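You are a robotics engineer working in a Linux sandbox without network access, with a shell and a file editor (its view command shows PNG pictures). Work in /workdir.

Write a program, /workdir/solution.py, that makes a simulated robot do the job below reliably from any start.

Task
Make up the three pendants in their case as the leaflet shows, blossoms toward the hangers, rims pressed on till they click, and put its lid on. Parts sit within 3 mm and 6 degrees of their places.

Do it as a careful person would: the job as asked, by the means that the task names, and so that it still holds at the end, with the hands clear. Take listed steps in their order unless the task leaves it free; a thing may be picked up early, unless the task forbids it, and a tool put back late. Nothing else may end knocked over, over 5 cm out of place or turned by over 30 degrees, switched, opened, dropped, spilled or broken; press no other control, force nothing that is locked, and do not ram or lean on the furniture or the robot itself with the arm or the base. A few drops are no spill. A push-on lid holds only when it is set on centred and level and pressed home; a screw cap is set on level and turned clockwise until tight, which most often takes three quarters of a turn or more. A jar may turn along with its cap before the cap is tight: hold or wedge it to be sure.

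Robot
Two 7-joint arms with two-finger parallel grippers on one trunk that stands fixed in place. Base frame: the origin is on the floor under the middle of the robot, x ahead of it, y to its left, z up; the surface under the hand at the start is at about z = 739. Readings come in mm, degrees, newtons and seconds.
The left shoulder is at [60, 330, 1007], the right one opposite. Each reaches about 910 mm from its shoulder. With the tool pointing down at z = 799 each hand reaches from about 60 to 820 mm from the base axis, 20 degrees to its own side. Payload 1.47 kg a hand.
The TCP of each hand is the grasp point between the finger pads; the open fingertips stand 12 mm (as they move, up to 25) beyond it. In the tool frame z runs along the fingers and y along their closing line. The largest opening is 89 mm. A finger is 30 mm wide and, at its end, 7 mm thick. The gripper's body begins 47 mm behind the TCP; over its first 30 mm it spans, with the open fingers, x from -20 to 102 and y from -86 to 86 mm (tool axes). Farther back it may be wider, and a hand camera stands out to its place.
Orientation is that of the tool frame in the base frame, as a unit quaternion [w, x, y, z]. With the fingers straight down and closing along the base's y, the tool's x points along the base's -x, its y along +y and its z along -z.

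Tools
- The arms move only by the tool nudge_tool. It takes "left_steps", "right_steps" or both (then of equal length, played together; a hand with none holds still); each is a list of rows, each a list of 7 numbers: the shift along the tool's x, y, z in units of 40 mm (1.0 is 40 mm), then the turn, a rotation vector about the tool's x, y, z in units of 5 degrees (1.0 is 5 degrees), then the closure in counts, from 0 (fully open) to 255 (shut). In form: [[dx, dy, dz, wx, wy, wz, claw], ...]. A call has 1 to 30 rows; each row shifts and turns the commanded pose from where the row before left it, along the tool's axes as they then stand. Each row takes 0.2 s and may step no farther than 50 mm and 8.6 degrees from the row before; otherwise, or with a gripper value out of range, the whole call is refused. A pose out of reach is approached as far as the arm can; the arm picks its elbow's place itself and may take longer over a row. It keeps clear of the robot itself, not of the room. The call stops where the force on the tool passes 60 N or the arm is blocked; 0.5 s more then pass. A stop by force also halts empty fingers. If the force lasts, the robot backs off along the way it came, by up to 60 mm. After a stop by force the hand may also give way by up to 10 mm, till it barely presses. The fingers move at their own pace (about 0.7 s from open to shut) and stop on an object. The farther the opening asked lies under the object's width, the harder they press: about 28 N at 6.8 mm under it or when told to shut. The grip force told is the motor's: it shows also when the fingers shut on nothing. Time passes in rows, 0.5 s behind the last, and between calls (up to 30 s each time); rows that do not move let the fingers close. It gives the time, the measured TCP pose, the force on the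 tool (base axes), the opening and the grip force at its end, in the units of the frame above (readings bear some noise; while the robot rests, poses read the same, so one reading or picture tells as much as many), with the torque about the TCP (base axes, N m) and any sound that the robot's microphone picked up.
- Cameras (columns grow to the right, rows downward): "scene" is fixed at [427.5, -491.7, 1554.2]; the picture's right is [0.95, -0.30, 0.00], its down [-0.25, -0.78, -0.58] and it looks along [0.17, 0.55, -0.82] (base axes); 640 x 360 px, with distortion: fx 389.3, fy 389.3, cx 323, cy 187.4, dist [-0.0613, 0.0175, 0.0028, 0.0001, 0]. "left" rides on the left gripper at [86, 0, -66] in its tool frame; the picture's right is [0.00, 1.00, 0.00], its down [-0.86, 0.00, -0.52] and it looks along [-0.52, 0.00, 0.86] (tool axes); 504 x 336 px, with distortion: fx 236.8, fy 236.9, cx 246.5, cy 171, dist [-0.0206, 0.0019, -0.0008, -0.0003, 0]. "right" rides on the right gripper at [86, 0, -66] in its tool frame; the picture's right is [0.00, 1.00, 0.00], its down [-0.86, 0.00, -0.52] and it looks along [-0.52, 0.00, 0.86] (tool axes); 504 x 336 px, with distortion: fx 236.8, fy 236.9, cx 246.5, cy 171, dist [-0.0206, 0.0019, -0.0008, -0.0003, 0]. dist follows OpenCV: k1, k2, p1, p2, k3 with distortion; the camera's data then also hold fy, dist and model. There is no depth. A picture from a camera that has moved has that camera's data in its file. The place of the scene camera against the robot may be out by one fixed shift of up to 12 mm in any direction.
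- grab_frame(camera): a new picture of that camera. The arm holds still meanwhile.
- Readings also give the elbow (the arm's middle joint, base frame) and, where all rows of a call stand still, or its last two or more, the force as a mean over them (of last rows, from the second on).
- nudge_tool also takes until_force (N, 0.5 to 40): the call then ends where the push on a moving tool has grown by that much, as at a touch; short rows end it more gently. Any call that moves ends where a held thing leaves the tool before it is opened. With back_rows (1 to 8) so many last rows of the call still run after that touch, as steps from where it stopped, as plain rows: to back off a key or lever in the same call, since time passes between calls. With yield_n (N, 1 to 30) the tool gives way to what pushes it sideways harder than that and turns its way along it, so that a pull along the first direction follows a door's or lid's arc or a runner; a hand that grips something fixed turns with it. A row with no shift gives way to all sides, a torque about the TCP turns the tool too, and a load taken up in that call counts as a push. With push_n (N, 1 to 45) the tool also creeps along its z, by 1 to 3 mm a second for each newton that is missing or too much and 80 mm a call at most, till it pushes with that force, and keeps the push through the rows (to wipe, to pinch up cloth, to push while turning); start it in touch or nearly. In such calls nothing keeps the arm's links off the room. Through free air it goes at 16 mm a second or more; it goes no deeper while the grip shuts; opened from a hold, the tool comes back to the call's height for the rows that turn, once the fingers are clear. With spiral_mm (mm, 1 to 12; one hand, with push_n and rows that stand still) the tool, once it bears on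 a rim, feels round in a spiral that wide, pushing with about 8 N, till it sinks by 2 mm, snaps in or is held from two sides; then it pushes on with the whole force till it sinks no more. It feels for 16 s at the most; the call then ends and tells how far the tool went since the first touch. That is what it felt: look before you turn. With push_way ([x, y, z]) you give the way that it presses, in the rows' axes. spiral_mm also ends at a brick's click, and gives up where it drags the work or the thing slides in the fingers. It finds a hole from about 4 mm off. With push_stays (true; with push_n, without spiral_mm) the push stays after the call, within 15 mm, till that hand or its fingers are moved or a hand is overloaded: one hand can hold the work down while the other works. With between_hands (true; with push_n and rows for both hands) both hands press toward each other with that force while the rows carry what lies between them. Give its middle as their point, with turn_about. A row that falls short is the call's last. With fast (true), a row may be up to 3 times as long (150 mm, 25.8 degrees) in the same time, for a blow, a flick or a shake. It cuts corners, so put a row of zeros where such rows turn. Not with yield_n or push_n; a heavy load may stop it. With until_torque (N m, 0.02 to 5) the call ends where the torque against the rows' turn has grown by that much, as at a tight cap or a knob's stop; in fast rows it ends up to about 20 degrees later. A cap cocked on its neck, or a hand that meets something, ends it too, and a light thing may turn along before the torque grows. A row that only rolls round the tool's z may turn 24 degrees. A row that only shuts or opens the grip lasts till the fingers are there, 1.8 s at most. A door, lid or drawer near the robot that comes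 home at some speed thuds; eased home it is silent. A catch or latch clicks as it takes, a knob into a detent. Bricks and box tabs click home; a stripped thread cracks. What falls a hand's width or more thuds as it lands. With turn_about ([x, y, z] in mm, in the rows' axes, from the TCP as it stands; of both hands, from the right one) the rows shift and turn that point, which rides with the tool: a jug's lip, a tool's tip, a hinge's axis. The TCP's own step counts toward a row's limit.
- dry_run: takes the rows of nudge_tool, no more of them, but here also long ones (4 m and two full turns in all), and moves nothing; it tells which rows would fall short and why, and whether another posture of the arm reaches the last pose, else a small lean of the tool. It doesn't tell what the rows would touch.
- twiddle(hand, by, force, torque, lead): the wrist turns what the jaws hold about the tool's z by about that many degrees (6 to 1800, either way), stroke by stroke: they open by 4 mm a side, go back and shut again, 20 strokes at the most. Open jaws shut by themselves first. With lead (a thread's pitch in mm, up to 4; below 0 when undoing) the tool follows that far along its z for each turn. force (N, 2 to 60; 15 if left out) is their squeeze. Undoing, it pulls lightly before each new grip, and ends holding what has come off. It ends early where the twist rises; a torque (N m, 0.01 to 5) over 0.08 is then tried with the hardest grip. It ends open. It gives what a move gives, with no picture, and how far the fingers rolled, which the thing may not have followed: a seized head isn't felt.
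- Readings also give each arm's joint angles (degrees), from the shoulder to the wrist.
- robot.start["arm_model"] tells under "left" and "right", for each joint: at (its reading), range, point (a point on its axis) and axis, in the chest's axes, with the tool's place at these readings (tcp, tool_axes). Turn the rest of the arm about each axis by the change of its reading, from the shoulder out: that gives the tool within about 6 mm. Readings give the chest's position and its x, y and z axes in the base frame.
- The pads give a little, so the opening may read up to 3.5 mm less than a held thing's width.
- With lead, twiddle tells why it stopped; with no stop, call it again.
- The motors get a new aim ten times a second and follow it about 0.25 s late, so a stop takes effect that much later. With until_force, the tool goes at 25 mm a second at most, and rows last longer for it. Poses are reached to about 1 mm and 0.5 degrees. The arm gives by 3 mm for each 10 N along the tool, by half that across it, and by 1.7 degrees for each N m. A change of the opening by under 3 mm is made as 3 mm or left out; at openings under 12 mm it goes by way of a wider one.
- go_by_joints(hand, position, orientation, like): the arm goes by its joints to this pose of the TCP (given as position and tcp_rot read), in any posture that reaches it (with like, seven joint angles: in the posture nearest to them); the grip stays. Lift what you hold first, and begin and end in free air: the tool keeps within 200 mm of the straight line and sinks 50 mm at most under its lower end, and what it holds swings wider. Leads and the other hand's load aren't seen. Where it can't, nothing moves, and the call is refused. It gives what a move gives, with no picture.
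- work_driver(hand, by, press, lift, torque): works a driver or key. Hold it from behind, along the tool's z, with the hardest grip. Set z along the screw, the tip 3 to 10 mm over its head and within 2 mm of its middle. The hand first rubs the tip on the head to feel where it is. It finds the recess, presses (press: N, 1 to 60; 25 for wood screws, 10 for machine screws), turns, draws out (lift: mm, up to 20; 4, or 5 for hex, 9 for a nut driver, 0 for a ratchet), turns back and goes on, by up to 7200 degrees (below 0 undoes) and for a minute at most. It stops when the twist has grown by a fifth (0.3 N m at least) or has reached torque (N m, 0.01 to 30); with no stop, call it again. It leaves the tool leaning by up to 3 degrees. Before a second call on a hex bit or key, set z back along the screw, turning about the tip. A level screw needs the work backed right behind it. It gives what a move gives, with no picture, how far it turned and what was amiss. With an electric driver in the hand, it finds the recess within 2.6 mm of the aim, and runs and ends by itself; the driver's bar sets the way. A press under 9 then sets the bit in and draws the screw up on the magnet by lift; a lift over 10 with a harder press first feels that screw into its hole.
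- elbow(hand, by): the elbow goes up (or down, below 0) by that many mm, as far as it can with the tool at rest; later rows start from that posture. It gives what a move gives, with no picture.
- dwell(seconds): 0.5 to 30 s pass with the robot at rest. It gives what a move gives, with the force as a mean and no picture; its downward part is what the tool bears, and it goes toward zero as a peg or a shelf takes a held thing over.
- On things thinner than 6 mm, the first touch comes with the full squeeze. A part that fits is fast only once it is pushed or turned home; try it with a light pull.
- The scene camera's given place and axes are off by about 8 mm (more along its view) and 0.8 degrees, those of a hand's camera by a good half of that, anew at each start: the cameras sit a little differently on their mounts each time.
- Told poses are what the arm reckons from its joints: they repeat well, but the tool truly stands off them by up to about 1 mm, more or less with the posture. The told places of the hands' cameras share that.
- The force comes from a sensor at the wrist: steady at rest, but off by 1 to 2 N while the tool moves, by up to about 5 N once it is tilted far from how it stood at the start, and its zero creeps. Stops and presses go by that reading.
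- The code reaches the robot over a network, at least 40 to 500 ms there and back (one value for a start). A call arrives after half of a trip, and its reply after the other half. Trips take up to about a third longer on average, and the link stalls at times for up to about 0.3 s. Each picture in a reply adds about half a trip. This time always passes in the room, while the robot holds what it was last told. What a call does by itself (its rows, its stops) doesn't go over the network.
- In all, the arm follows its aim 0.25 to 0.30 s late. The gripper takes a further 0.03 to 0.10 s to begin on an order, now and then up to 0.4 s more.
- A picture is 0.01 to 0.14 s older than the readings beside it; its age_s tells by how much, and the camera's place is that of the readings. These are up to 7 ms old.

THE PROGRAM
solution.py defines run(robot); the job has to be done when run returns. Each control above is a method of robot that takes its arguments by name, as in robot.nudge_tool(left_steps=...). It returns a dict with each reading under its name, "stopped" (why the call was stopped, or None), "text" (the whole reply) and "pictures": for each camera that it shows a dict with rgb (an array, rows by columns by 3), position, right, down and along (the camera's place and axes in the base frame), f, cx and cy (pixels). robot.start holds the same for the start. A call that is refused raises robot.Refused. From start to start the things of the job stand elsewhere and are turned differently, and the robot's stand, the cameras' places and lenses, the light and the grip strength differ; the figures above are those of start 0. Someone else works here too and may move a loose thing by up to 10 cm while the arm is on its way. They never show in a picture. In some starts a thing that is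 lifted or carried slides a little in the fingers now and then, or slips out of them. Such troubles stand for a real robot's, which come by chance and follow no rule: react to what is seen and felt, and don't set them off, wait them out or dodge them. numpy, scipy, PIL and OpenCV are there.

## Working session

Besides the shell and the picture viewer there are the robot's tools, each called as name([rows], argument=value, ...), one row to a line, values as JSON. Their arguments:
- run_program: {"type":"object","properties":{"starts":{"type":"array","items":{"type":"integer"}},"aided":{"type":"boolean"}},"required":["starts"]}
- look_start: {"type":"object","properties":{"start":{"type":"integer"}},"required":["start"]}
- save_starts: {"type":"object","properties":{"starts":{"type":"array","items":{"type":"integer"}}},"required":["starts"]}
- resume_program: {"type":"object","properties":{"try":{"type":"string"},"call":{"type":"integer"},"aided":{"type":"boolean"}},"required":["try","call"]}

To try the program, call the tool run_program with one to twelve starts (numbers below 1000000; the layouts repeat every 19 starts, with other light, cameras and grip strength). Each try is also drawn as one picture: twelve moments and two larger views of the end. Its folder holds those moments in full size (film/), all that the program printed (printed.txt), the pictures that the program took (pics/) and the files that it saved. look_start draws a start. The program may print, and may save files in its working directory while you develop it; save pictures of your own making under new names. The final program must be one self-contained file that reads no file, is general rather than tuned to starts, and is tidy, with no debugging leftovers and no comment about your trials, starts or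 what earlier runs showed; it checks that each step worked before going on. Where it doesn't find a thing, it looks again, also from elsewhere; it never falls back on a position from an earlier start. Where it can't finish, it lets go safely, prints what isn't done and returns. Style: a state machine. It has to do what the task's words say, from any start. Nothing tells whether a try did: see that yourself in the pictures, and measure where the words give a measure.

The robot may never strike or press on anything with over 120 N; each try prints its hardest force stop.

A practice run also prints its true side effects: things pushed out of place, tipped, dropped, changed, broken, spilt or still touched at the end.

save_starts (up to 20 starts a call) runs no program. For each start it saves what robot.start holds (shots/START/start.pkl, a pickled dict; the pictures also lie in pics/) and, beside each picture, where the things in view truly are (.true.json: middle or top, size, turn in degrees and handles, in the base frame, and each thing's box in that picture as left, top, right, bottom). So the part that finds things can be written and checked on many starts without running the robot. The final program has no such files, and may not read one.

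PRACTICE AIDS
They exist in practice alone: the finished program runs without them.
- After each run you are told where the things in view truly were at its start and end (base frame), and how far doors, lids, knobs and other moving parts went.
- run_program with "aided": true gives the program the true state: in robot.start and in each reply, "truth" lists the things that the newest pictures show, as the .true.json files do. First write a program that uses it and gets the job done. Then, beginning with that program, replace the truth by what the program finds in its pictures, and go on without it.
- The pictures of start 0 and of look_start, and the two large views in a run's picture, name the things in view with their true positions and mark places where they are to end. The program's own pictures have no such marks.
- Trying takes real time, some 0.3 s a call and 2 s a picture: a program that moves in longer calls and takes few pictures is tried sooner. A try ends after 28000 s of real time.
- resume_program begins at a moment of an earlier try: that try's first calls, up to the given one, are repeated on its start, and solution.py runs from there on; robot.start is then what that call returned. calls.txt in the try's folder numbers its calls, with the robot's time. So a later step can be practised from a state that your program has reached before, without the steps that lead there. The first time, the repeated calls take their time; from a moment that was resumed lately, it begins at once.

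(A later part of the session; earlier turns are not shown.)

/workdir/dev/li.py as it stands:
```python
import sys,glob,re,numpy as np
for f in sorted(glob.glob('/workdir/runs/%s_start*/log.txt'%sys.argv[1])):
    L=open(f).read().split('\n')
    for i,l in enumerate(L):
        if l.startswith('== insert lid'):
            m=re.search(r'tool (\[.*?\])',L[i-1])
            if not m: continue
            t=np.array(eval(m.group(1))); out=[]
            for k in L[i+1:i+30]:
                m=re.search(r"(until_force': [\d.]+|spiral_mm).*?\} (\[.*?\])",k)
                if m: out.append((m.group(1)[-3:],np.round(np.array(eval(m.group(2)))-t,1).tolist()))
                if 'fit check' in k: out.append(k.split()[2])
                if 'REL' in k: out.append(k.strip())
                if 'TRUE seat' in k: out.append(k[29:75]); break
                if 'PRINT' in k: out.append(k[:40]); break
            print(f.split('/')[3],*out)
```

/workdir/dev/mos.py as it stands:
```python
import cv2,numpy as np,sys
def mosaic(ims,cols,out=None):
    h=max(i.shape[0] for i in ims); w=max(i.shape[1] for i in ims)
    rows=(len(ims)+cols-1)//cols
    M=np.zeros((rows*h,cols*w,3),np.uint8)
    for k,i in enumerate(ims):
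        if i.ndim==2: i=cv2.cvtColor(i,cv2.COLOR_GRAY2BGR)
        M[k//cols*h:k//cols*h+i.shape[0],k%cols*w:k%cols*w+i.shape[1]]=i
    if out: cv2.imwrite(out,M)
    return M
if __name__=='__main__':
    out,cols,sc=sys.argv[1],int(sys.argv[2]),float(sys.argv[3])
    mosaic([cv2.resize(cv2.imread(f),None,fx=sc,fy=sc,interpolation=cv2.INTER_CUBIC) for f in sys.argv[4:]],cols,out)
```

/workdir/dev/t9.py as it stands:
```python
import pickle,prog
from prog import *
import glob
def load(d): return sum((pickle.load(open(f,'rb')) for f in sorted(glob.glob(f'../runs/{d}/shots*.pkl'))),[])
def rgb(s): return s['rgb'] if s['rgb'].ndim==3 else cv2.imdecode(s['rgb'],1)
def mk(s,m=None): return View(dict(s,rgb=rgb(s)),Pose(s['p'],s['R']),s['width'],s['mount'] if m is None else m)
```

```bash
cd /workdir/dev; cat p3.py
```

```text
# ----------------------------------------------------------------- the table

@dataclass(eq=False)
class Thing:
    """A part or the lid. pose is None while it is not known where it lies;
    last is where the fingers had it, or went for it, last."""
    kind: str
    form: str = ""
    pose: Pose = None
    last: Pose = None
    overturned: bool = False
    tries: int = 0
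    setbacks: int = 0
    home: bool = False
    done: bool = False

    def __str__(self):
        return f"{self.form} {self.kind}".strip()

    @property
    def outline(self):
        return LID if self.kind == "lid" else SHAPES[self.form].grown(BORDER[self.kind])

    @property
    def handle(self):
        """The outline that the fingers take."""
        return KNOB if self.kind == "lid" else self.outline

    @property
    def top(self):
        return {"lid": LID_TOP, "glass": WALL_TOP["glass"] + DOME_RISE}.get(self.kind, 8.6)

    @property
    def wall_bottom(self):
        """An overturned glass rests on its dome."""
        return DOME_RISE if self.overturned and self.kind == "glass" else 0.0

    @property
    def period(self):
        """The turn after which its outline is the same again; 0 if it always is."""
        return SYMMETRY.get(self.form, 180)

    @property
    def has_heading(self):
        """Whether one can see how it is turned."""
        return self.form != "round" or self.kind == "setting" or self.kind == "glass" and not self.overturned

    def edges(self, seated=False, marks=True):
        """Its edge model; without marks, it is the same after a turn by the period."""
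        if self.kind == "lid":
            return lid_edges(seated)
        shape = SHAPES[self.form]
        rows = [underside_edges(self.kind, shape) if self.overturned
                else part_edges(self.kind, shape, seated)]
        if marks and self.kind == "setting":
            rows.append(eye_edges(shape, self.overturned))
        elif marks and str(self) == "round glass" and not self.overturned:
            rows.append(rose_edges())
        return np.vstack(rows)


class Table:
    """What is known of the table and the things on it."""
    # How far a seated thing may be seen off its seat: sideways, below, above, turned, tilted.
    LEEWAY = {"setting": (2.5, 2.0, 2.0, 5.0, 4.5), "glass": (2.5, 2.0, 2.7, 5.0, 4.5),
              "rim": (2.5, 2.0, 3.2, 5.0, 4.5), "lid": (3.0, 2.0, 2.4, 3.0, 2.5)}

    def __init__(self, z):
        self.z, self.scale, self.case, self.clutter = z, 1.0, None, None
        self.lid = Thing("lid")
        self.parts = [Thing(kind, form) for kind in ("setting", "glass", "rim") for form in SHAPES]
        self.things = self.parts + [self.lid]

    def part(self, kind, form):
        return next(part for part in self.parts if (part.kind, part.form) == (kind, form))

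    def seat(self, thing):
        x, y = POCKETS.get(thing.form, (0, 0))
        return self.case @ Pose(np.array([x, y, SEAT[thing.kind]]) * self.scale)

    def edges(self, thing, seated=False, marks=True):
        return scaled(thing.edges(seated, marks), self.scale)

    def body(self, thing, pose):
        """Points whose hull encloses the thing."""
        return pose(thing.outline.grown(0.5).prism(0, thing.top) * self.scale)

    def placed_bodies(self):
        return [self.body(part, self.seat(part)) for part in self.parts if part.done]

    def gap(self, points, pose, outline, top=-np.inf):
        """How far points are clear of an upright solid."""
        local = pose.inverse(points) / self.scale
        return np.maximum(outline.distance(local[..., :2]), local[..., 2] - top) * self.scale

    def solids(self, without=()):
        """Pose, outline and height of everything known that stands on the table."""
        def eye(setting):
            return Pose([0, (setting.outline.b + EYE_OFFSET) * self.scale, 0])
        found = []
        if "case" not in without:
            found += [(self.case, PLINTH, PLINTH_TOP), (self.case, FELT, FELT_TOP)]
            for setting in self.parts[:3]:
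                found += [(self.seat(setting), SHAPES[setting.form].grown(MAT_BORDER), FENCE_TOP),
                          (self.seat(setting) @ eye(setting), EYE_HOLE, PIN_TOP)]
        for thing in self.things:
            pose = self.seat(thing) if thing.done else thing.pose
            if pose and thing not in without and not (thing.done and "case" in without):
                found.append((pose, thing.outline, thing.top))
                if thing.kind == "lid":
                    found.append((pose, KNOB.grown(4), KNOB_TOP))
                elif thing.kind == "setting":
                    found.append((pose @ eye(thing), EYE, EYE_TOP))
        return found

    def room(self, places, without=()):
        """How far places on the table are from the nearest known thing."""
        gaps = [self.gap(places, pose, outline, np.inf) for pose, outline, _ in self.solids(without)]
        return np.min(gaps, 0)

    def on_table(self, pose):
        return Pose.level([*pose.p[:2], self.z], pose.yaw)

    def lies_flat(self, pose):
        return pose.tilt < 5 and pose.p[2] < self.z + 2.5

    def in_seat(self, thing, pose):
        """For a rim that has clicked, it is enough to be seen near its seat."""
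        off = self.seat(thing).inverse @ pose
        any_way = thing.kind in ("rim", "lid") or str(thing) == "round glass"  # that one is turned later
        turn = wrap(off.yaw, thing.period or 1e-6) if any_way else off.yaw
        errors = [length(off.p[:2]), -off.p[2], off.p[2], abs(turn), off.tilt]
        clicked = thing.kind == "rim" and thing.home
        return (errors < np.array(self.LEEWAY[thing.kind]) * (1.6 if clicked else 1)).all()

    def settled(self, thing, pose):
        """The pose, with height and tilt made exact if the thing lies on the table or down in its seat."""
        seat = self.seat(thing)
        if self.in_seat(thing, pose.turned(seat.yaw - pose.yaw)):
            return self.on_table(pose).at_z(seat.p[2])
        return self.on_table(pose) if self.lies_flat(pose) else pose

    def crowding(self, points, without=()):
        """A cost for points that come near a known thing, and more if they enter it."""
        gaps = np.array([self.gap(points, *solid).min() for solid in self.solids(without)])
        return (np.maximum(7 - gaps, 0) ** 2 / 4 + 20 * np.maximum(1 - gaps, 0)).sum()

    def hazard(self, points):
        """A cost for points that pass low over unknown things."""
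        gaps = self.clutter.query(points[points[:, 2] < self.z + 108, :2])[0]
        return 12 * (1 - gaps.min(initial=16) / 16)

    def note_clutter(self, cells):
        cells = at_height(cells, self.z)
        self.clutter = cKDTree(cells[self.room(cells) > 22, :2])

    def nearest_views(self, views, point, count=3):
        seeing = [view for view in views if view.plan(point[None, None], 60.0)[1][0, 0] > 0]
        return sorted(seeing, key=lambda view: length(view.camera.p - point))[:count]

    def read_marks(self, thing, pose, views):
        """How well the flower, eye, beads or groove show that this face of a part has, and the pose
        turned to suit. A face without a mark gets what the other face's mark has to beat."""
        shape, turn = SHAPES.get(thing.form), 0
        if thing.kind == "setting":
            edges = scaled(eye_edges(shape, thing.overturned), self.scale)
            score, turn = read_eye(edges, pose, views, thing.period)
        elif thing.kind == "glass" and not thing.overturned:
            score, turn = read_flower(shape, pose, self.scale, views, thing.period)
        elif thing.kind == "rim" and thing.overturned:
            score = agreement(scaled(groove_edges(shape), self.scale), pose, views)[0]
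        elif thing.kind == "rim":
            beads = pose(bead_points(shape) * self.scale)[None]
            score = np.mean([lookup(view.specks, view.project(beads)) for view in views])
        else:
            score = 0.15
        return score, pose.turned(turn)

    def locate(self, thing, pose, views, radius, slack, seated=False):
        """Search for a thing near a pose and fit it; slack is as for fit."""
        edges, turn = self.edges(thing, seated), slack[3] * thing.has_heading
        step = 0.5 if thing is self.lid else 2.0
        _, pose = search(edges, pose, views, radius, 0.7, np.arange(-turn, turn + 0.1, step))
        return fit(edges, pose, views, (*slack[:3], turn), (1.5, 1, 1))

    def find_rose(self, pose, views):
        """The round glass, however it is turned, by its flower alone."""
        edges = scaled(rose_edges(), self.scale)
        _, pose = search(edges, pose, views, 2.1, 0.7, range(0, 360, 2))
        return fit(edges, pose, views, (1, 0.5, 0, 3), (1.5, 1, 1))

    def identify(self, place, views, radius):
        """For each part, how well it explains what lies at a place, and its pose if so."""
        parts = [replace(part, overturned=False) for part in self.parts]
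        found, shown = [], {"setting": 0.0, "glass": 0.0}
        for part in parts:
            edges = self.edges(part, marks=False)
            _, pose = search(edges, Pose(place), views, radius, 0.8, np.arange(0, part.period or 1, 8))
            score, pose = fit(edges, pose, views, (3, 0.3, 0, 10 if part.period else 0), (1.5, 1, 1))
            found.append((score, pose))
        for kind in shown:
            i = max((i for i, part in enumerate(parts) if part.kind == kind), key=lambda i: found[i][0])
            shown[kind], pose = self.read_marks(parts[i], found[i][1], views)
            found[i] = found[i][0], pose
        flower, eye = np.clip(shown["glass"] / 0.4, 0, 1), np.clip(shown["setting"] / 0.15 - 0.8, 0, 1)
        trust = {"glass": 0.3 + 0.7 * flower, "setting": (0.8 + 0.3 * eye) * (1 - 0.5 * flower),
                 "rim": (1.2 - 0.4 * eye) * (1 - 0.5 * flower)}
        return [(score * trust[part.kind], pose) for part, (score, pose) in zip(parts, found)]

    def can_lie(self, thing, pose):
        """Whether a thing could lie at this pose: on something, and not inside of it."""
        rings = (0, -6, -12) if thing.kind in ("setting", "glass") else (0, -2)
        xy = np.vstack([thing.outline.grown(d).sample(3.0)[0] for d in rings])

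        def gap(height):
            points = pose(at_height(xy, height) * self.scale)
            return min(points[:, 2].min() - self.z - 2,
                       *(self.gap(points, *solid).min() for solid in self.solids([thing])))
        return gap(0.0) < 3.5 and gap(5.0 + thing.wall_bottom) > -1.5

    def read_face(self, thing, rough, views, flat):
        """Fit a thing with either face up. Gives a score, the pose and whether it lies upside down."""
        is_lid, readings = thing is self.lid, []
        give = (0.3, 0) if flat else (3, 10)
        for overturned in [False] if is_lid else [False, True]:
            face = replace(thing, overturned=overturned)
            pose = self.on_table(rough) if flat else rough @ Pose([0, 0, -face.wall_bottom])
            _, pose = fit(self.edges(face, is_lid, False), pose, views, (3, *give, 10 * bool(face.period)))
            readings.append((*self.read_marks(face, pose, views), face))
        mark, pose, face = best(readings)
        score, pose = fit(self.edges(face, is_lid), pose, views, (1, *give, 5 * face.has_heading), (1.5, 1))
        likely = 0.87 if face.overturned else 0.5 + mark if face.kind == "rim" else 1
        score *= credit(pose.R) * likely * (1.1 if flat else 1)
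        return score * self.can_lie(face, pose), pose, face.overturned

    def hunt(self, thing, around, views, random):
        """Search for a thing in any attitude around a pose; gives what read_face gives."""
        edges = self.edges(replace(thing, overturned=False), thing is self.lid, False)
        beads = bead_points(SHAPES[thing.form]) * self.scale if thing.kind == "rim" else np.empty((0, 3))
        poses = roam(edges, beads, self.on_table(around), views, 80, 38, random)
        return best([self.read_face(thing, pose, views, False) for pose in poses]
                    + [self.read_face(thing, pose, views, True) for pose in poses if pose.p[2] < self.z + 8])

    def find_case(self, views):
        """Tells whether the case was found in a survey's views."""
        found = [(0.0, None)]
        for pose in TableMap(views, self.z).cases():
            outline = pose(FELT.prism(FELT_TOP, FELT_TOP))[None]
            seeing = sorted(views, key=lambda view: -view.plan(outline, 62.0)[1].sum())[:2]
            for turn in (0, 180):
                fits = [sight_case(pose.turned(turn), view, 40) for view in seeing]
                found.append((np.mean([score for score, _ in fits]), best(fits)[1]))
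        score, pose = best(found)
        if score > 0.35:
            self.case = self.on_table(pose)
        return score > 0.35

    def find_things(self, views):
        """Find the lid and the parts that lie on the bare table in a survey's views."""
        chart, found = TableMap(views, self.z), [(0.25, None)]
        for pose in filter(None, chart.lids() + [self.lid.pose and self.on_table(self.lid.pose)]):
            near = self.nearest_views(views, pose.p)
            if near and length(pose.p - self.case.p) > 60:
                edges = self.edges(self.lid)
                _, pose = search(edges, pose, near, 12, 1.5, np.arange(-5, 5.1, 1))
                found.append(fit(edges, pose, near, (5, 0.5, 0, 3)))
        self.lid.pose = best(found)[1]
        loose, readings = [i for i, part in enumerate(self.parts) if not part.done], []
        places = [place for place in chart.rings() if self.gap(place, self.case, PLINTH, np.inf) > 8]
        for place in places[:len(loose) + 6 if loose else 0]:
            near = self.nearest_views(views, place)
            if near:
                readings.append(self.identify(place, near, 6.4))
        for i in loose:
            self.parts[i].pose = None
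        scores = np.array([[reading[i][0] for i in loose] for reading in readings])
        for row, column in zip(*linear_sum_assignment(-scores.reshape(len(readings), len(loose)))):
            part = self.parts[loose[column]]
            if scores[row, column] > (0.45 if part.last else 0.25):
                part.pose = readings[row][loose[column]][1]
        self.note_clutter(chart.clutter())
        for part in self.parts:
            if part.pose and part.last and not part.done:  # it may have fallen on its other face
                part.pose, part.last = None, part.pose


# ------------------------------------------------------------------ planning

@dataclass
class Plan:
    """grip is the tool's pose in the thing's frame. The thing goes to its seat, turned by
    turn, or, if spot is given, first to that pose on the table, or is turned over there."""
    arm: Arm
    grip: Pose
    width: float
    turn: float = 0.0
    spot: Pose = None
    turn_over: bool = False


class Planner:
    """Chooses the arm and the grip."""
    SPARE_OPENING = 9.0
    LOW_PITCH = 60
    PITCHES = (0, -10, 10, -18, 18, 25, 32, 39, 45)

    def __init__(self, table, arms, random):
        self.table, self.arms, self.random = table, arms, random

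    def floor(self, thing, grip):
        """How high over the thing's underside the open fingers come to rest."""
        over_eye = thing.kind == "setting" and abs(wrap(grip.yaw, 180)) < 60
        return (LID_TOP if thing.kind == "lid" else EYE_TOP * over_eye) * self.table.scale

    def grips(self, thing, pitches, heights, any_side):
        """Ways to hold a thing: a cost, the tool's pose in its frame, and the width between the pads.

        heights: how far over its underside the fingers' lowest corner may stand.
        """
        across = thing.kind == "setting" or thing.form == "oval"
        step = 90 if across or thing.form == "square" else 15
        for yaw in range(90, 450, 180 if across and not any_side else step):
            width = thing.handle.width(yaw + 90) * self.table.scale
            eye_hidden = str(thing) == "round setting" and yaw == 90 and not any_side
            price = 30 * eye_hidden + 4 * across * (abs(wrap(yaw, 180)) < 70)
            for pitch in pitches:
                grip = Pose.tool([0, 0, 0], yaw, pitch)
                edge = np.interp(abs(pitch), [0, 10, 25, 45], [0, 6, 11.5, 15])
                middle = grip([-np.sign(pitch) * edge, 0, fingertip(width)])
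                grip = grip.moved(at_height(-middle[:2], -lowest_tip(grip, width)))
                lowest = self.floor(thing, grip) + (2.5 if thing.kind == "lid" else 0.6)
                for height in {max(height, lowest) for height in heights}:
                    shallow = (height - lowest) ** 2 / 2 * any_side
                    yield price + abs(pitch) / 8 + shallow, grip.raised(height), width

    def cost(self, arm, tool, width, without):
        """What speaks against standing at this pose with the fingers around a thing."""
        overreach, roll = max(arm.overreach(tool), arm.overreach(tool.raised(50))), abs(arm.roll(tool))
        if overreach > 0 or roll > 160:
            return np.inf
        points = tool(hand_points(width + self.SPARE_OPENING))
        heights = points[:, 2] - self.table.z
        low = 5 * max(20 - heights[48:].min(), 0) + 30 * max(-0.5 - heights.min(), 0)
        points = np.r_[points, tool(hand_points(width)[:48:6])]
        return (max(overreach + 30, 0) / 10 + roll / 100 + max(roll - 120, 0) / 8 + low + tool.tilt / 20
                + self.table.crowding(points, without) + self.table.hazard(points))

    def picks(self, thing, pose, grips):
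        """The plans for taking a thing at this pose, with their costs, cheapest first.

        After repeated setbacks the costs are blurred, so that other grips get their turn.
        """
        spread = np.clip(3 * (thing.setbacks - 1), 0, 9)
        found = [(price + self.cost(arm, pose @ grip, width, [thing]) + self.random.uniform(0, spread),
                  Plan(arm, grip, width)) for price, grip, width in grips for arm in self.arms]
        return sorted((entry for entry in found if entry[0] < np.inf), key=lambda entry: entry[0])

    def righting(self, thing, pose):
        """The cheapest way to turn a part over where it lies.

        The arm needs it well out and straight ahead of the hand; a setting's eye has to swing upward.
        """
        found = [(-np.inf, None)]
        for _, grip, width in self.grips(thing, [self.LOW_PITCH], [0.8], thing.kind != "setting"):
            first = pose @ grip
            second = Pose.tool(pose.p + [0, 0, 19], first.yaw, self.LOW_PITCH - 90) @ Pose([12, 0, -21])
            for arm in self.arms:
                aside = abs(wrap(first.yaw - arm.outward(pose.p)))
                far_out = length((pose.p - arm.shoulder)[:2]) > 500 + aside * 1.5
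                if far_out and aside < 45 and (thing.kind != "setting" or grip.yaw > 0):
                    cost = aside / 10 + sum(self.cost(arm, tool, width, [thing]) for tool in (first, second))
                    found.append((-cost, Plan(arm, grip, width, spot=pose, turn_over=True)))
        score, plan = best(found)
        return -score, plan

    def direct(self, thing, pose):
        """The cheapest way from this pose straight to the seat, with its cost."""
        if thing.overturned:
            return self.righting(thing, pose)
        turns = range(0, 360, thing.period or 30) if thing.kind in ("rim", "lid") else [0]
        grips = self.grips(thing, self.PITCHES if thing.kind == "lid" else [0], [FENCE_TOP + 0.2], False)
        seat, found = self.table.seat(thing), [(-np.inf, None)]
        for cost, plan in self.picks(thing, pose, grips):
            if cost < -best(found)[0]:
                for turn in turns:
                    placing = self.cost(plan.arm, seat.turned(turn) @ plan.grip, plan.width, [thing, "case"])
                    found.append((-cost - placing, replace(plan, turn=turn)))
        score, plan = best(found)
        return -score, plan

    def free_spots(self, thing):
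        """Places on the bare table, with nothing unknown between them and the case, and their costs."""
        table = self.table
        spots = at_height(grid(np.arange(380, 720, 25), np.arange(-300, 301, 25)), table.z).reshape(-1, 3)
        ways = np.linspace(table.case.p, spots, 20)[..., :2]
        room = np.minimum(table.room(spots, [thing]), table.clutter.query(ways)[0].min(0)) - thing.outline.a
        costs = np.maximum(45 - room, 0) / 4 + 3 * np.maximum(12 - room, 0)
        costs += length(spots - thing.pose.p) / 60
        return [(costs[i], spots[i]) for i in np.argsort(costs)[:100]]

    def fetch(self, thing):
        """The cheapest way to a spot on the table from which the thing can go on."""
        heights = [0.8] if self.table.lies_flat(thing.pose) else [1.5, 3.3, 5.2]
        picks = self.picks(thing, thing.pose, self.grips(thing, self.PITCHES, heights, True))
        found = [(-np.inf, None)]
        for (cost, plan), (price, place) in product(picks[:1], self.free_spots(thing)):
            for roll in (0, -35, 35, -70, 70, -105, 105, -140, 140):
                spot = Pose.level(place, plan.arm.outward(place) + roll - plan.grip.yaw)
                total = cost + price
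                if total + 3 < -best(found)[0]:
                    total += self.cost(plan.arm, spot @ plan.grip, plan.width, [thing])
                if total + 3 < -best(found)[0]:
                    total += min(self.direct(thing, spot)[0], 100 - abs(roll) / 10)
                    found.append((-total, Plan(plan.arm, plan.grip, plan.width, spot=spot)))
        score, plan = best(found)
        return -score, plan

    def choose(self, thing):
        """What does not lie flat and handy on the table is first put there."""
        cost, plan = self.direct(thing, thing.pose) if self.table.lies_flat(thing.pose) else (np.inf, None)
        if cost > 20:
            other_cost, other = self.fetch(thing)
            if other_cost + 12 < cost:
                plan = other
        if plan is None:
            raise Setback(f"the {thing} is out of reach")
        return plan
```

```bash
cd /workdir/dev; cat p4.py
```

```text
# --------------------------------------------------------- the state machine

class State(enum.Enum):
    SURVEY = enum.auto()
    CALIBRATE = enum.auto()
    FIND = enum.auto()
    CHOOSE = enum.auto()
    LOOK = enum.auto()
    PICK = enum.auto()
    SET_DOWN = enum.auto()
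    TURN_OVER = enum.auto()
    AIM = enum.auto()
    INSERT = enum.auto()
    PRESS = enum.auto()
    CHECK = enum.auto()
    ALIGN = enum.auto()
    RECOVER = enum.auto()
    HUNT = enum.auto()
    FINISH = enum.auto()
    END = enum.auto()


class Job:
    """Each state is a method of that name, which gives the next state or raises a Setback."""
    MOST_SETBACKS, MOST_ROUNDS = 24, 120
    LOOK_OPENING = 66.0
    ROUGH_TABLE_HEIGHT = 739.0
    # Views for the survey: the TCP's x, its y toward the arm's own side, and the pitch.
    SURVEY = ((370, 340, 15), (540, 340, 15), (710, 340, 24), (710, 110, 24), (540, 110, 15), (370, 110, 15))
    # Views for the calibration: wrist roll, pitch, and the case's middle in the tool frame.
    CALIBRATION = ((0, 0, (20, 0, 130)), (0, 0, (10, 45, 72)), (0, 0, (10, -45, 72)),
                   (0, 28, (0, 0, 100)), (60, 0, (25, 0, 72)), (120, 0, (25, 0, 72)),
                   (120, -22, (10, 0, 80)), (-60, 20, (10, 0, 100)), (-120, 0, (25, 0, 72)),
                   (-120, -22, (10, 0, 80)))
    # How far over its seat a thing first meets what it goes into.
    ENTRY = {"setting": 4.0, "glass": 4.8, "rim": 4.2, "lid": 6.6}
    # How far over its seat a thing may stand in the fingers once it has gone in.
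    PROUD = {"setting": 2.0, "glass": 3.2, "rim": 2.9, "lid": 2.4}

    def __init__(self, robot):
        self.robot, readings = robot, dict(robot.start)
        self.arms = [Arm(robot, name, readings) for name in ("left", "right")]
        self.table, self.random = Table(self.ROUGH_TABLE_HEIGHT), np.random.default_rng(0)
        self.planner = Planner(self.table, self.arms, self.random)
        self.sightings = {arm: [] for arm in self.arms}
        self.calibrated = self.surveyed = self.rose_upright = False
        self.views, self.setbacks = [], []
        self.rounds = self.vain_hunts = 0
        self.thing = self.plan = self.held = self.goal = self.aligned_for = None

    def run(self):
        state = State.SURVEY
        while state is not State.END:
            try:
                state = getattr(self, state.name.lower())()
            except (Setback, self.robot.Refused) as setback:
                print(f"{state.name.lower()}: {setback}")
                self.setbacks.append(setback)
                hopeless = state is State.FINISH or len(self.setbacks) > self.MOST_SETBACKS + 3
                state = State.END if hopeless else State.RECOVER
        undone = [str(thing) for thing in self.table.things if not thing.done]
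        undone += [] if self.rose_upright else ["the round blossom toward its hanger"]
        print("Not done: " + ", ".join(undone) if undone else "The pendants are made up and the lid is on.")

    # ---- moves that several states use

    def park(self, arm):
        """Up, and out of the other arm's way. Where the joints find no way, go part of it straight."""
        place = np.array([330, 470 * arm.side, self.table.z + 240])
        goal = Pose.tool(place, arm.outward(place))
        arm.claw = arm.counts(self.LOOK_OPENING)
        if arm.pose.p[2] < self.table.z + 180:
            arm.move(arm.in_reach(arm.aim.at_z(self.table.z + 190)), leeway=60.0)
        for _ in range(3):
            if length(arm.pose.p - place) < 20:
                return
            try:
                arm.swing(goal)
            except self.robot.Refused:
                way = arm.line(arm.aim, goal, 10.0)
                arm.move(arm.in_reach(way[len(way) // 2]), leeway=50.0)

    def take_turn(self, arm):
        for other in self.arms:
            if other is not arm or arm.contorted:
                self.park(other)
        self.arm = arm

    def take_nearest(self, place):
        self.take_turn(min(self.arms, key=lambda arm: length(arm.shoulder - place) - 60 * (arm is self.arm)))
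        self.arm.claw = self.arm.counts(self.LOOK_OPENING)
        return self.arm

    def travel(self, goal):
        """Up, across and down again, no higher than what lies between demands."""
        table, arm, options = self.table, self.arm, []
        points = hand_points(arm.opening if self.held else max(arm.opening, self.LOOK_OPENING))
        if self.held:
            points = np.r_[points, table.body(self.thing, self.held)]
        footprint = cKDTree(np.r_[arm.aim(points), goal(points)][:, :2])
        for height in (20, 45, 60, 115, 160):
            ends = [arm.in_reach(pose.raised(max(table.z + height - pose(points)[:, 2].min(), 0)))
                    for pose in (arm.aim, goal)]
            swept = np.vstack([pose(points) for pose in arm.line(*ends, 12.0)])
            risk = (table.crowding(swept, [self.thing] if self.held else [])
                    + table.hazard(swept[footprint.query(swept[:, :2])[0] > 20]))
            options.append((-risk - height / 40, ends))
        arm.move(*best(options)[1], goal, step=30.0 if self.held else 45.0, leeway=20.0)

    def lookout(self, tool, point, height):
        """A pose over tool, with the fingertips this high, from which the camera looks down on a point."""
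        pose = tool.raised(height - lowest_tip(tool, self.LOOK_OPENING))
        off = at_height((point - pose([86, 0, -66]))[:2], 0)
        return self.arm.in_reach(pose.moved(off * max(1 - 52 / length(off), 0)))

    def look_from(self, *poses):
        self.arm.move(*map(self.arm.in_reach, poses), leeway=50.0)
        return self.arm.look()

    def look_twice(self, middle):
        return [self.look_from(middle @ Pose([0, side, 0])) for side in (-32, 32)]

    def refind_case(self, views, hidden_by=(), covered=False):
        """Bring the case's pose up to date from close views; tells whether they show it.

        If the lid may have it covered, it is found by the pendants in it.
        """
        table, found = self.table, []
        edges = scaled(pendant_edges() if covered else case_edges(), table.scale)
        hidden = list(hidden_by) + ([] if covered else table.placed_bodies())
        for radius, step, turns in ((0, 1.0, [0]), (10, 1.0, range(-5, 6)), (104, 1.6, [0])):
            _, pose = search(edges, table.case.at_z(table.z), views, radius, step, turns, hidden_by)
            score, pose = fit(edges, pose, views, (3, 0 if covered else 0.5, 0, 2), hidden_by=hidden)
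            found.append((score - 0.06 * len(found), score, pose))
        rating, score, pose = best(found)
        seen = (score if covered else rating) > 0.27
        if seen:
            table.case = pose
        return seen

    def refind_held(self, view):
        """Measure how the thing sits in the fingers; tells whether it shows there plainly.

        It slides down them more readily than sideways.
        """
        thing, table, expected, found = self.thing, self.table, view.tool @ self.held, []
        radius = 6.3 if thing is table.lid else 1.4
        for slid in np.arange(0, 8, 1.5):
            score, pose = table.locate(thing, expected.raised(-slid), [view], radius, (1, 0.3, 0.5, 6))
            aside = length((pose.p - expected.p)[:2]) / radius
            found.append((score - 0.015 * slid - 0.08 * aside ** 2, score, pose))
        _, score, pose = best(found)
        if score > 0.2:
            self.held = view.tool.inverse @ pose
        return score > 0.2

    def close_fingers(self, tool, tries):
        """At this pose. If they slide over the thing, try lower; if they catch what it lies in, higher."""
        arm, width = self.arm, self.plan.width
        for _ in range(tries):
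            arm.move(tool)
            arm.grip(0)
            excess = arm.opening - width
            if abs(excess) < 2.5:
                return
            arm.grip(width + Planner.SPARE_OPENING)
            tool = tool.moved(self.thing.pose.R[:, 2] * np.sign(excess))
        raise Setback(f"the fingers did not close on the {self.thing}")

    def release(self):
        arm, self.held = self.arm, None
        arm.grip(arm.opening + 8)
        arm.lift(24)

    def is_home(self):
        """A rim is home once it was heard to click, the lid once it was felt to go right down."""
        for arm in self.arms:
            self.thing.home |= self.thing.kind == "rim" and "snap" in arm.heard
            arm.heard = ""
        return self.thing.home or self.thing.kind in ("setting", "glass")

    def accept(self):
        """The thing has been seen in its seat: it is done if it is home."""
        self.thing.last = Pose(self.thing.pose.p)
        self.thing.done = self.is_home()
        return State.PRESS if self.thing.kind == "rim" and not self.thing.done else State.CHOOSE

    # ---- states

    def survey(self):
        """Pictures of the whole table, each time from slightly different places."""
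        shift = at_height(self.random.uniform(-25, 25, 2), 0) * bool(self.setbacks)
        table, self.views = self.table, []
        for arm in self.arms:
            self.take_turn(arm)
            self.park(arm)
            arm.claw = arm.counts(0)
            for x, y, pitch in self.SURVEY:
                place = np.array([x, y * arm.side, table.z + 175]) + shift
                self.views.append(self.look_from(Pose.tool(place, 180, pitch)))
        if self.calibrated and self.refind_case(table.nearest_views(self.views, table.case.p)):
            return State.FIND
        if not table.find_case(self.views):
            raise Missing("the case was not found")
        return State.FIND if self.calibrated else State.CALIBRATE

    def calibrate(self):
        """See the case from all round with each camera; that also gives table height and scale."""
        table = self.table
        for arm in [arm for arm in self.arms[::-1] if not self.sightings[arm]]:
            self.take_turn(arm)
            arm.claw = arm.counts(0)
            series, middle = [], table.case([0, 0, FELT_TOP])
            for roll, pitch, where in self.CALIBRATION:
                pose = Pose.tool(middle, arm.outward(middle) + roll * arm.side, pitch)
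                pose = pose @ Pose(np.negative(where))
                view = self.look_from(*([] if series else [pose.at_z(table.z + 175)]), pose)
                score, pose = sight_case(table.case, view, 100)
                if score < 0.3 or length((pose.p - table.case.p)[:2]) > 28:
                    raise Missing("the case is not where it was")
                series.append((view, pose))
            self.sightings[arm] = series
        table.z, table.scale, error = calibrate(list(self.sightings.values()))
        if error > 1.0:
            self.sightings = {arm: [] for arm in self.arms}
            raise Missing("the views of the case disagree")
        self.calibrated = True
        view, _ = self.sightings[self.arm][-2]
        table.case = table.case.at_z(table.z)
        self.refind_case([view])
        return State.FIND

    def find(self):
        self.table.find_things(self.views)
        self.surveyed = True
        return State.CHOOSE

    def choose(self):
        """First what has gone astray, then the next thing in the leaflet's order."""
        waiting = [thing for thing in self.table.things if not thing.done]
        self.rounds += 1
        if not waiting or len(self.setbacks) >= self.MOST_SETBACKS or self.rounds > self.MOST_ROUNDS:
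            return State.FINISH
        if not self.surveyed:
            return State.SURVEY
        astray = [t for t in waiting if t.last and not (t.pose and self.table.lies_flat(t.pose))]
        ready = astray or [t for t in waiting if t.kind == waiting[0].kind and t.pose]
        if not ready:
            raise Missing(f"the {waiting[0]} was not found")
        self.thing = ready[len(self.setbacks) // 3 % len(ready)]
        if not self.thing.pose:
            return State.HUNT
        if str(self.thing) in ("round rim", "lid") and not astray and self.aligned_for is not self.thing:
            return State.ALIGN
        self.plan = self.planner.choose(self.thing)
        return State.LOOK

    def look(self):
        """A close look at the thing, from over its grip."""
        table, thing, plan = self.table, self.thing, self.plan
        self.take_turn(plan.arm)
        self.arm.claw = self.arm.counts(self.LOOK_OPENING)
        top = table.body(thing, thing.pose)[:, 2].max()
        height = max(table.z + 55, top + (55 if thing is table.lid else 25))
        over = self.lookout(thing.pose @ plan.grip, thing.pose.p, height)
        if plan.turn_over:
            self.park(self.arm)
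            with suppress(self.robot.Refused):
                self.arm.swing(over.at_z(table.z + 190))
        self.travel(over)
        view, expected = self.arm.look(), thing.pose
        if not table.lies_flat(expected):
            score, pose = table.locate(thing, expected, [view], 2.1, (1.5, 0, 0, 2), thing is table.lid)
        elif thing is table.lid or thing.overturned:
            score, pose = table.locate(thing, expected, [view], 6.3, (3, 0.3, 0, 4))
        else:
            readings = table.identify(expected.p, [view], 4.8)
            score, pose = readings[table.parts.index(thing)]
            rival, seen, its_pose = best((s, part, p) for part, (s, p) in zip(table.parts, readings)
                                         if part is thing or not part.last)
            if seen is not thing and rival > 0.3 and not thing.last:
                thing.pose, seen.pose = seen.pose, its_pose
                return State.CHOOSE
            _, pose = table.locate(thing, pose, [view], 0.7, (1, 0.3, 0, 6))
        if score < 0.18:
            raise Setback(f"the {thing} is not where it was")
        if thing.kind in ("rim", "lid"):
            turn = (expected.inverse @ pose).yaw
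            pose = pose.turned(wrap(turn, thing.period or 1e-6) - turn)
        thing.pose = pose
        return State.PICK if abs(wrap(pose.yaw - expected.yaw)) < 15 else State.CHOOSE

    def pick(self):
        """On the bare table the height is found by touch, elsewhere the pictures tell it."""
        table, thing, plan, arm = self.table, self.thing, self.plan, self.arm
        tool, opening = thing.pose @ plan.grip, plan.width + Planner.SPARE_OPENING
        up, thing.last, thing.home = thing.pose.R[:, 2], thing.pose, False
        spare = lowest_tip(plan.grip, opening) - self.planner.floor(thing, plan.grip)
        arm.claw = arm.counts(opening)
        over = tool.moved(up * ((KNOB_TOP - LID_TOP if thing is table.lid else thing.top) + 4.5 - spare))
        arm.move(over.at_z(max(arm.aim.p[2] - 15, over.p[2])), over, step=20.0)
        flat = table.lies_flat(thing.pose)
        touched = arm.touch(tool.raised(-spare - 3.5) if flat else tool)
        error = (arm.pose.p - tool.p) @ up + spare * flat
        if error > 3.5:
            raise Setback(f"the fingers met something over the {thing}")
        self.close_fingers(tool.moved(up * (error if flat else (error + 1) * touched)), 1 if flat else 3)
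        self.held = arm.pose.inverse @ thing.pose
        self.held = self.held.moved([0, -self.held.p[1], 0])
        arm.move(arm.aim.moved(up * 6), arm.aim.moved(up * 6).raised(14), step=8.0)
        if plan.spot:
            return State.TURN_OVER if plan.turn_over else State.SET_DOWN
        self.refind_held(arm.look())
        return State.AIM

    def set_down(self):
        """Leave the thing on the table, where it can be taken with a better grip."""
        table, thing, arm, tool = self.table, self.thing, self.arm, self.plan.spot @ self.held.inverse
        self.travel(tool.raised(20))
        arm.move(tool.raised(12), step=10.0)
        arm.touch(tool.raised(-4))
        thing.last = table.on_table(arm.pose @ self.held)
        thing.pose = thing.last if table.lies_flat(thing.pose) and not thing.overturned else None
        self.release()
        return State.CHOOSE

    def turn_over(self):
        """Stand an overturned part on its edge, take it anew, and lay it down on its other face."""
        table, thing, plan, arm = self.table, self.thing, self.plan, self.arm
        hand, yaw = Pose(-self.held([0, 0, thing.top - 4])), arm.aim.yaw
        radius = thing.outline.width(plan.grip.yaw) * table.scale / 2
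        pitches = Planner.LOW_PITCH - np.arange(0, 91, 6)

        def tool(height, pitch):
            return Pose.tool(thing.pose.p + [0, 0, height], yaw, pitch) @ hand
        arm.move(*[tool(radius + 10, pitch) for pitch in pitches])
        arm.touch(tool(radius - 4, pitches[-1]), 2.5)
        arm.grip(arm.opening + 6)
        arm.move(*[tool(radius + 2, pitch) for pitch in pitches[::-1]], tool(radius - 2, pitches[0]))
        arm.grip(0)
        if abs(arm.opening - plan.width) > 6:
            raise Slip(f"the {thing} did not stay on its edge")
        arm.move(*[tool(radius + 8, pitch) for pitch in pitches[:-2]])
        arm.touch(tool(0, pitches[-3]))
        thing.pose = None
        self.release()
        return State.CHOOSE

    def aim(self):
        """Carry the thing to beside its seat, and see both in one picture."""
        table, thing, arm = self.table, self.thing, self.arm
        for _ in range(3):
            seat = table.seat(thing)
            tool = seat.turned(self.plan.turn) @ self.held.inverse
            hover = tool.raised(table.z + FELT_TOP + 32 - seat.p[2])
            off = at_height((seat.p - hover([86, 0, -66]))[:2], 0)
            if thing is table.lid:
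                way = rotation(z=hover.yaw) @ [1, 0, 0]
                self.travel(arm.in_reach(hover.moved(way * 85)))
            else:
                self.travel(arm.in_reach(hover.moved(off * (1 - 40 / length(off)))))
            view = arm.look()
            if not self.refind_held(view):
                raise Setback(f"the {thing} does not sit right in the fingers")
            hidden = [table.body(thing, view.tool @ self.held)]
            if not self.refind_case([view], hidden):
                raise Missing("the case is not where it was")
            if length(table.seat(thing).p - seat.p) < 10:
                break
        self.goal = table.seat(thing)
        if thing.kind in ("glass", "rim"):
            setting = table.part("setting", thing.form)
            edges = table.edges(setting, seated=True)
            _, pose = fit(edges, table.seat(setting), [view], (1, 0.1, 0, 2), (1.5, 1, 1), hidden)
            if length(pose.p - table.seat(setting).p) < 2:
                self.goal = Pose(pose.at_z(self.goal.p[2]).p, (pose if thing.period else self.goal).R)
        return State.INSERT

    def insert(self):
        """Lower the thing by feel; if it lands on an edge, feel round until it goes in.

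        The lid can drag the case along that way, so at first it is rather taken anew.
        """
        thing, arm = self.thing, self.arm
        tool = self.goal.turned(self.plan.turn) @ self.held.inverse
        over = tool.raised(self.ENTRY[thing.kind] + 3)

        def is_down():
            return arm.pose.p[2] < tool.p[2] + self.PROUD[thing.kind]
        arm.move(over.at_z(arm.aim.p[2]), over.raised(4), over, step=15.0)
        arm.touch(tool.raised(-4))
        arm.press(8)
        went_in, thing.tries = is_down(), thing.tries + 1
        if not went_in and (thing.kind != "lid" or thing.tries > 1):
            arm.feel_round()
        if thing.kind == "lid":
            if not is_down():
                raise Setback("the lid did not go down")
            arm.press(15)
            thing.home = True
        elif went_in and not self.is_home():
            arm.press(25)
        thing.last = self.goal
        self.release()
        return State.PRESS if went_in and not self.is_home() else State.CHECK

    def press(self):
        """Press a rim home with both fingertips, the second time more briskly."""
        table, thing, arm = self.table, self.thing, self.arm
        yaw = arm.aim.yaw - wrap(arm.aim.yaw - table.case.yaw, 90) * bool(thing.period)
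        opening = thing.outline.width(yaw - table.case.yaw + 90) * table.scale - 10
        tool = Pose.tool(thing.last([0, 0, thing.top * table.scale + fingertip(opening)]), yaw)
        for step in (2.0, 5.0):
            arm.claw = arm.counts(opening)
            arm.move(tool.raised(max(arm.aim.p[2] - tool.p[2], 10)), tool.raised(7), step=10.0)
            arm.touch(tool.raised(-4))
            arm.press(40, step)
            self.release()
            if self.is_home():
                return State.CHECK
        raise Setback(f"the {thing} did not click")

    def check(self):
        """See from two sides that the thing sits in its place in the case, which is measured anew."""
        table, thing, arm = self.table, self.thing, self.arm
        is_lid, arm.claw = thing is table.lid, arm.counts(self.LOOK_OPENING)
        height, radius, least = (95, 14, 0.48) if is_lid else (62, 2.8, 0.3)
        views = self.look_twice(self.lookout(arm.aim, thing.last.p, table.z + height))
        case_seen = self.refind_case(views, [] if is_lid else [table.body(thing, thing.last)], is_lid)
        seat = table.seat(thing).turned(self.plan.turn)
        score, thing.pose = table.locate(thing, seat, views, radius, (2, 2, 3, 8), seated=True)
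        if not case_seen or score < least or not table.in_seat(thing, thing.pose):
            raise Setback(f"the {thing} does not seem to sit in its place")
        return self.accept()

    def align(self):
        """The round glass is free to turn, even under its rim: the shut fingers on its dome turn it back."""
        table, glass = self.table, self.table.part("glass", "round")
        arm = self.take_nearest(table.case.p)
        for roll in (0, 20, -20, 40, -40, 0):
            tool = Pose.tool(table.case.p, arm.outward(table.case.p) + roll)
            over = self.lookout(tool, table.seat(glass).p, table.z + 62)
            arm.claw = arm.counts(self.LOOK_OPENING)
            self.travel(over)
            views = self.look_twice(over)
            if not self.refind_case(views):
                raise Missing("the case is not where it was")
            score, pose = table.find_rose(table.seat(glass), views)
            turn = wrap(table.case.yaw - pose.yaw)
            self.rose_upright = score > 0.3 and abs(turn) < 1.8
            if self.rose_upright:
                break
            if score > 0.3:
                tool = Pose(pose([0, 0, glass.top * table.scale + fingertip(0)]), tool.R)
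                arm.grip(0)
                arm.move(tool.raised(20), tool.raised(7), step=15.0)
                arm.touch(tool.raised(-4))
                arm.twist(np.clip(turn, -60, 60))
                arm.lift(24)
        if not (self.rose_upright or table.part("rim", "round").done):
            glass.done = False
        self.aligned_for = self.thing if glass.done else None
        return State.CHOOSE

    def recover(self):
        """Get clear. What is still held goes back on the table, what is not has to be looked for."""
        arm, thing, setback = self.arm, self.thing, self.setbacks[-1]
        self.aligned_for = None
        if isinstance(setback, Missing) or not (thing and thing.last):
            self.surveyed = False
        if self.held:
            thing.last = arm.pose @ self.held
            if arm.opening > 8 and not isinstance(setback, Slip):
                if not self.plan.spot:
                    self.plan.spot = thing.pose
                    arm.lift(24)
                    return State.SET_DOWN
                arm.touch(arm.aim.raised(self.table.z - thing.last.p[2]))
        if thing and not thing.done:
            thing.pose, thing.setbacks = None, thing.setbacks + 1
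        self.release()
        return State.CHOOSE

    def hunt(self):
        """Look from all round at the place where a thing was lost."""
        table, thing = self.table, self.thing
        around = thing.last.moved(at_height(self.random.uniform(-35, 35, 2), 0) * min(self.vain_hunts, 3))
        place = around.p
        arm, views = self.take_nearest(place), []
        tall = thing is table.lid or table.clutter.query(place[:2])[0] < 110
        for roll in np.array([-105, -35, 35, 105]) * np.copysign(1, -arm.roll(arm.aim)):
            tool = Pose.tool(place, arm.outward(place) + roll + self.random.uniform(-10, 10), 12)
            self.travel(self.lookout(tool, place, table.z + (110 if tall else 70)))
            views.append(arm.look())
        if table.gap(place, table.case, PLINTH, np.inf) < 30:
            self.refind_case(views, covered=thing is table.lid)
        score, pose, overturned = table.hunt(thing, around, views, self.random)
        if score < (0.3 if self.vain_hunts else 0.38):
            self.vain_hunts += 1
            raise Missing(f"the {thing} is not where it was lost")
        self.vain_hunts = 0
        thing.pose, thing.overturned = table.settled(thing, pose), overturned
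        return self.accept() if table.in_seat(thing, pose) and not overturned else State.CHOOSE

    def finish(self):
        for arm in self.arms:
            self.park(arm)
        return State.END


def run(robot):
    Job(robot).run()
```

```bash
cd /workdir/dev; python3 li.py 030; cat sh.py; cat verdict.py
```

```text
030_start204 ('4.0', [0.3, 0.1, 0.7]) (': 8', [0.1, -0.1, 0.6]) (' 15', [-0.2, -0.1, 0.7])
030_start207 ('4.0', [-0.3, -0.3, 0.5]) (': 8', [-0.5, -0.0, 0.4]) (' 15', [-0.5, -0.4, 0.4]) 0.72 REL [0.1, 0.1, 0.5] -0.0 tilt 0.3  ([0.0, 0.0], -0.6, 0.0, 'tilt', 0.0, 0) [757.
030_start209 ('4.0', [0.0, -0.1, 3.5]) (': 8', [-0.3, -0.1, 2.5]) PRINT insert: the lid did not go down
030_start209 ('4.0', [0.2, 0.2, 0.1]) (': 8', [-0.7, 0.6, 0.2]) (' 15', [-0.5, 0.5, 0.3]) 0.66 REL [-0.0, -0.1, 0.8] 0.0 tilt 0.7  ([0.0, -1.0], -0.0, 0.0, 'tilt', 0.0, 0) [754
030_start210 ('4.0', [-0.4, -0.2, 0.4]) (': 8', [-0.6, -0.2, 0.4]) (' 15', [-0.7, -0.1, 0.3]) 0.7 REL [-0.5, 0.2, 0.5] 0.0 tilt 0.6  ([0.0, 0.0], -0.7, 0.0, 'tilt', 0.0, 0) [764.
030_start211 ('4.0', [0.3, -0.3, 0.1]) (': 8', [0.4, -0.3, 0.1]) (' 15', [0.3, -0.4, 0.0]) 0.63 REL [0.1, -1.0, 0.8] -0.3 tilt 0.3  ([-1.0, 1.0], -0.0, 0.0, 'tilt', 0.0, 0) [763
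030_start212 ('4.0', [-0.0, -0.7, 0.3]) (': 8', [-0.5, -0.7, 0.2]) (' 15', [-0.4, -1.1, -1.0])
030_start213 ('4.0', [-0.3, -0.2, 0.2]) (': 8', [-0.7, -0.1, 0.2]) (' 15', [-0.7, -0.2, 0.1]) 0.72 REL [-0.6, -0.3, 0.3] 0.1 tilt 0.2  ([0.0, 0.0], -0.2, 0.0, 'tilt', 0.0, 0) [754.
030_start214 ('4.0', [0.4, 0.1, 0.9]) (': 8', [0.1, 0.1, 0.9]) (' 15', [-0.4, -0.3, 0.9]) 0.68 REL [-1.2, 0.5, 0.8] 0.1 tilt 0.6  ([0.0, 1.0], 0.3, 0.0, 'tilt', 0.0, 0) [750.0
import sys
from t9 import *
from mos import mosaic
S=load(sys.argv[1]); ims=[]
for i in sys.argv[3:]:
    s=S[int(i)]; im=rgb(s)[...,::-1].copy(); cv2.putText(im,f"{i} {s['tag']} {s['thing']}",(4,330),0,0.5,(0,255,255),1); ims.append(im)
mosaic(ims,int(sys.argv[2]),'/workdir/view/a.png')
"""Summarise a run from the logs (aided runs) """
import sys,glob,re
for d in sorted(glob.glob('/workdir/runs/%s_start*'%sys.argv[1])):
    L=open(d+'/log.txt').read().split('\n')
    print(d.split('/')[-1],'|'.join(l[6:] for l in L if l.startswith('PRINT')))
    print('   ',' '.join(l.strip() for l in L if 'YAWS' in l),' rose:',[l.split()[2]+'/'+l.split()[7] for l in L if 'fit find_rose' in l],'feel',sum('spiral_mm' in l for l in L))
```

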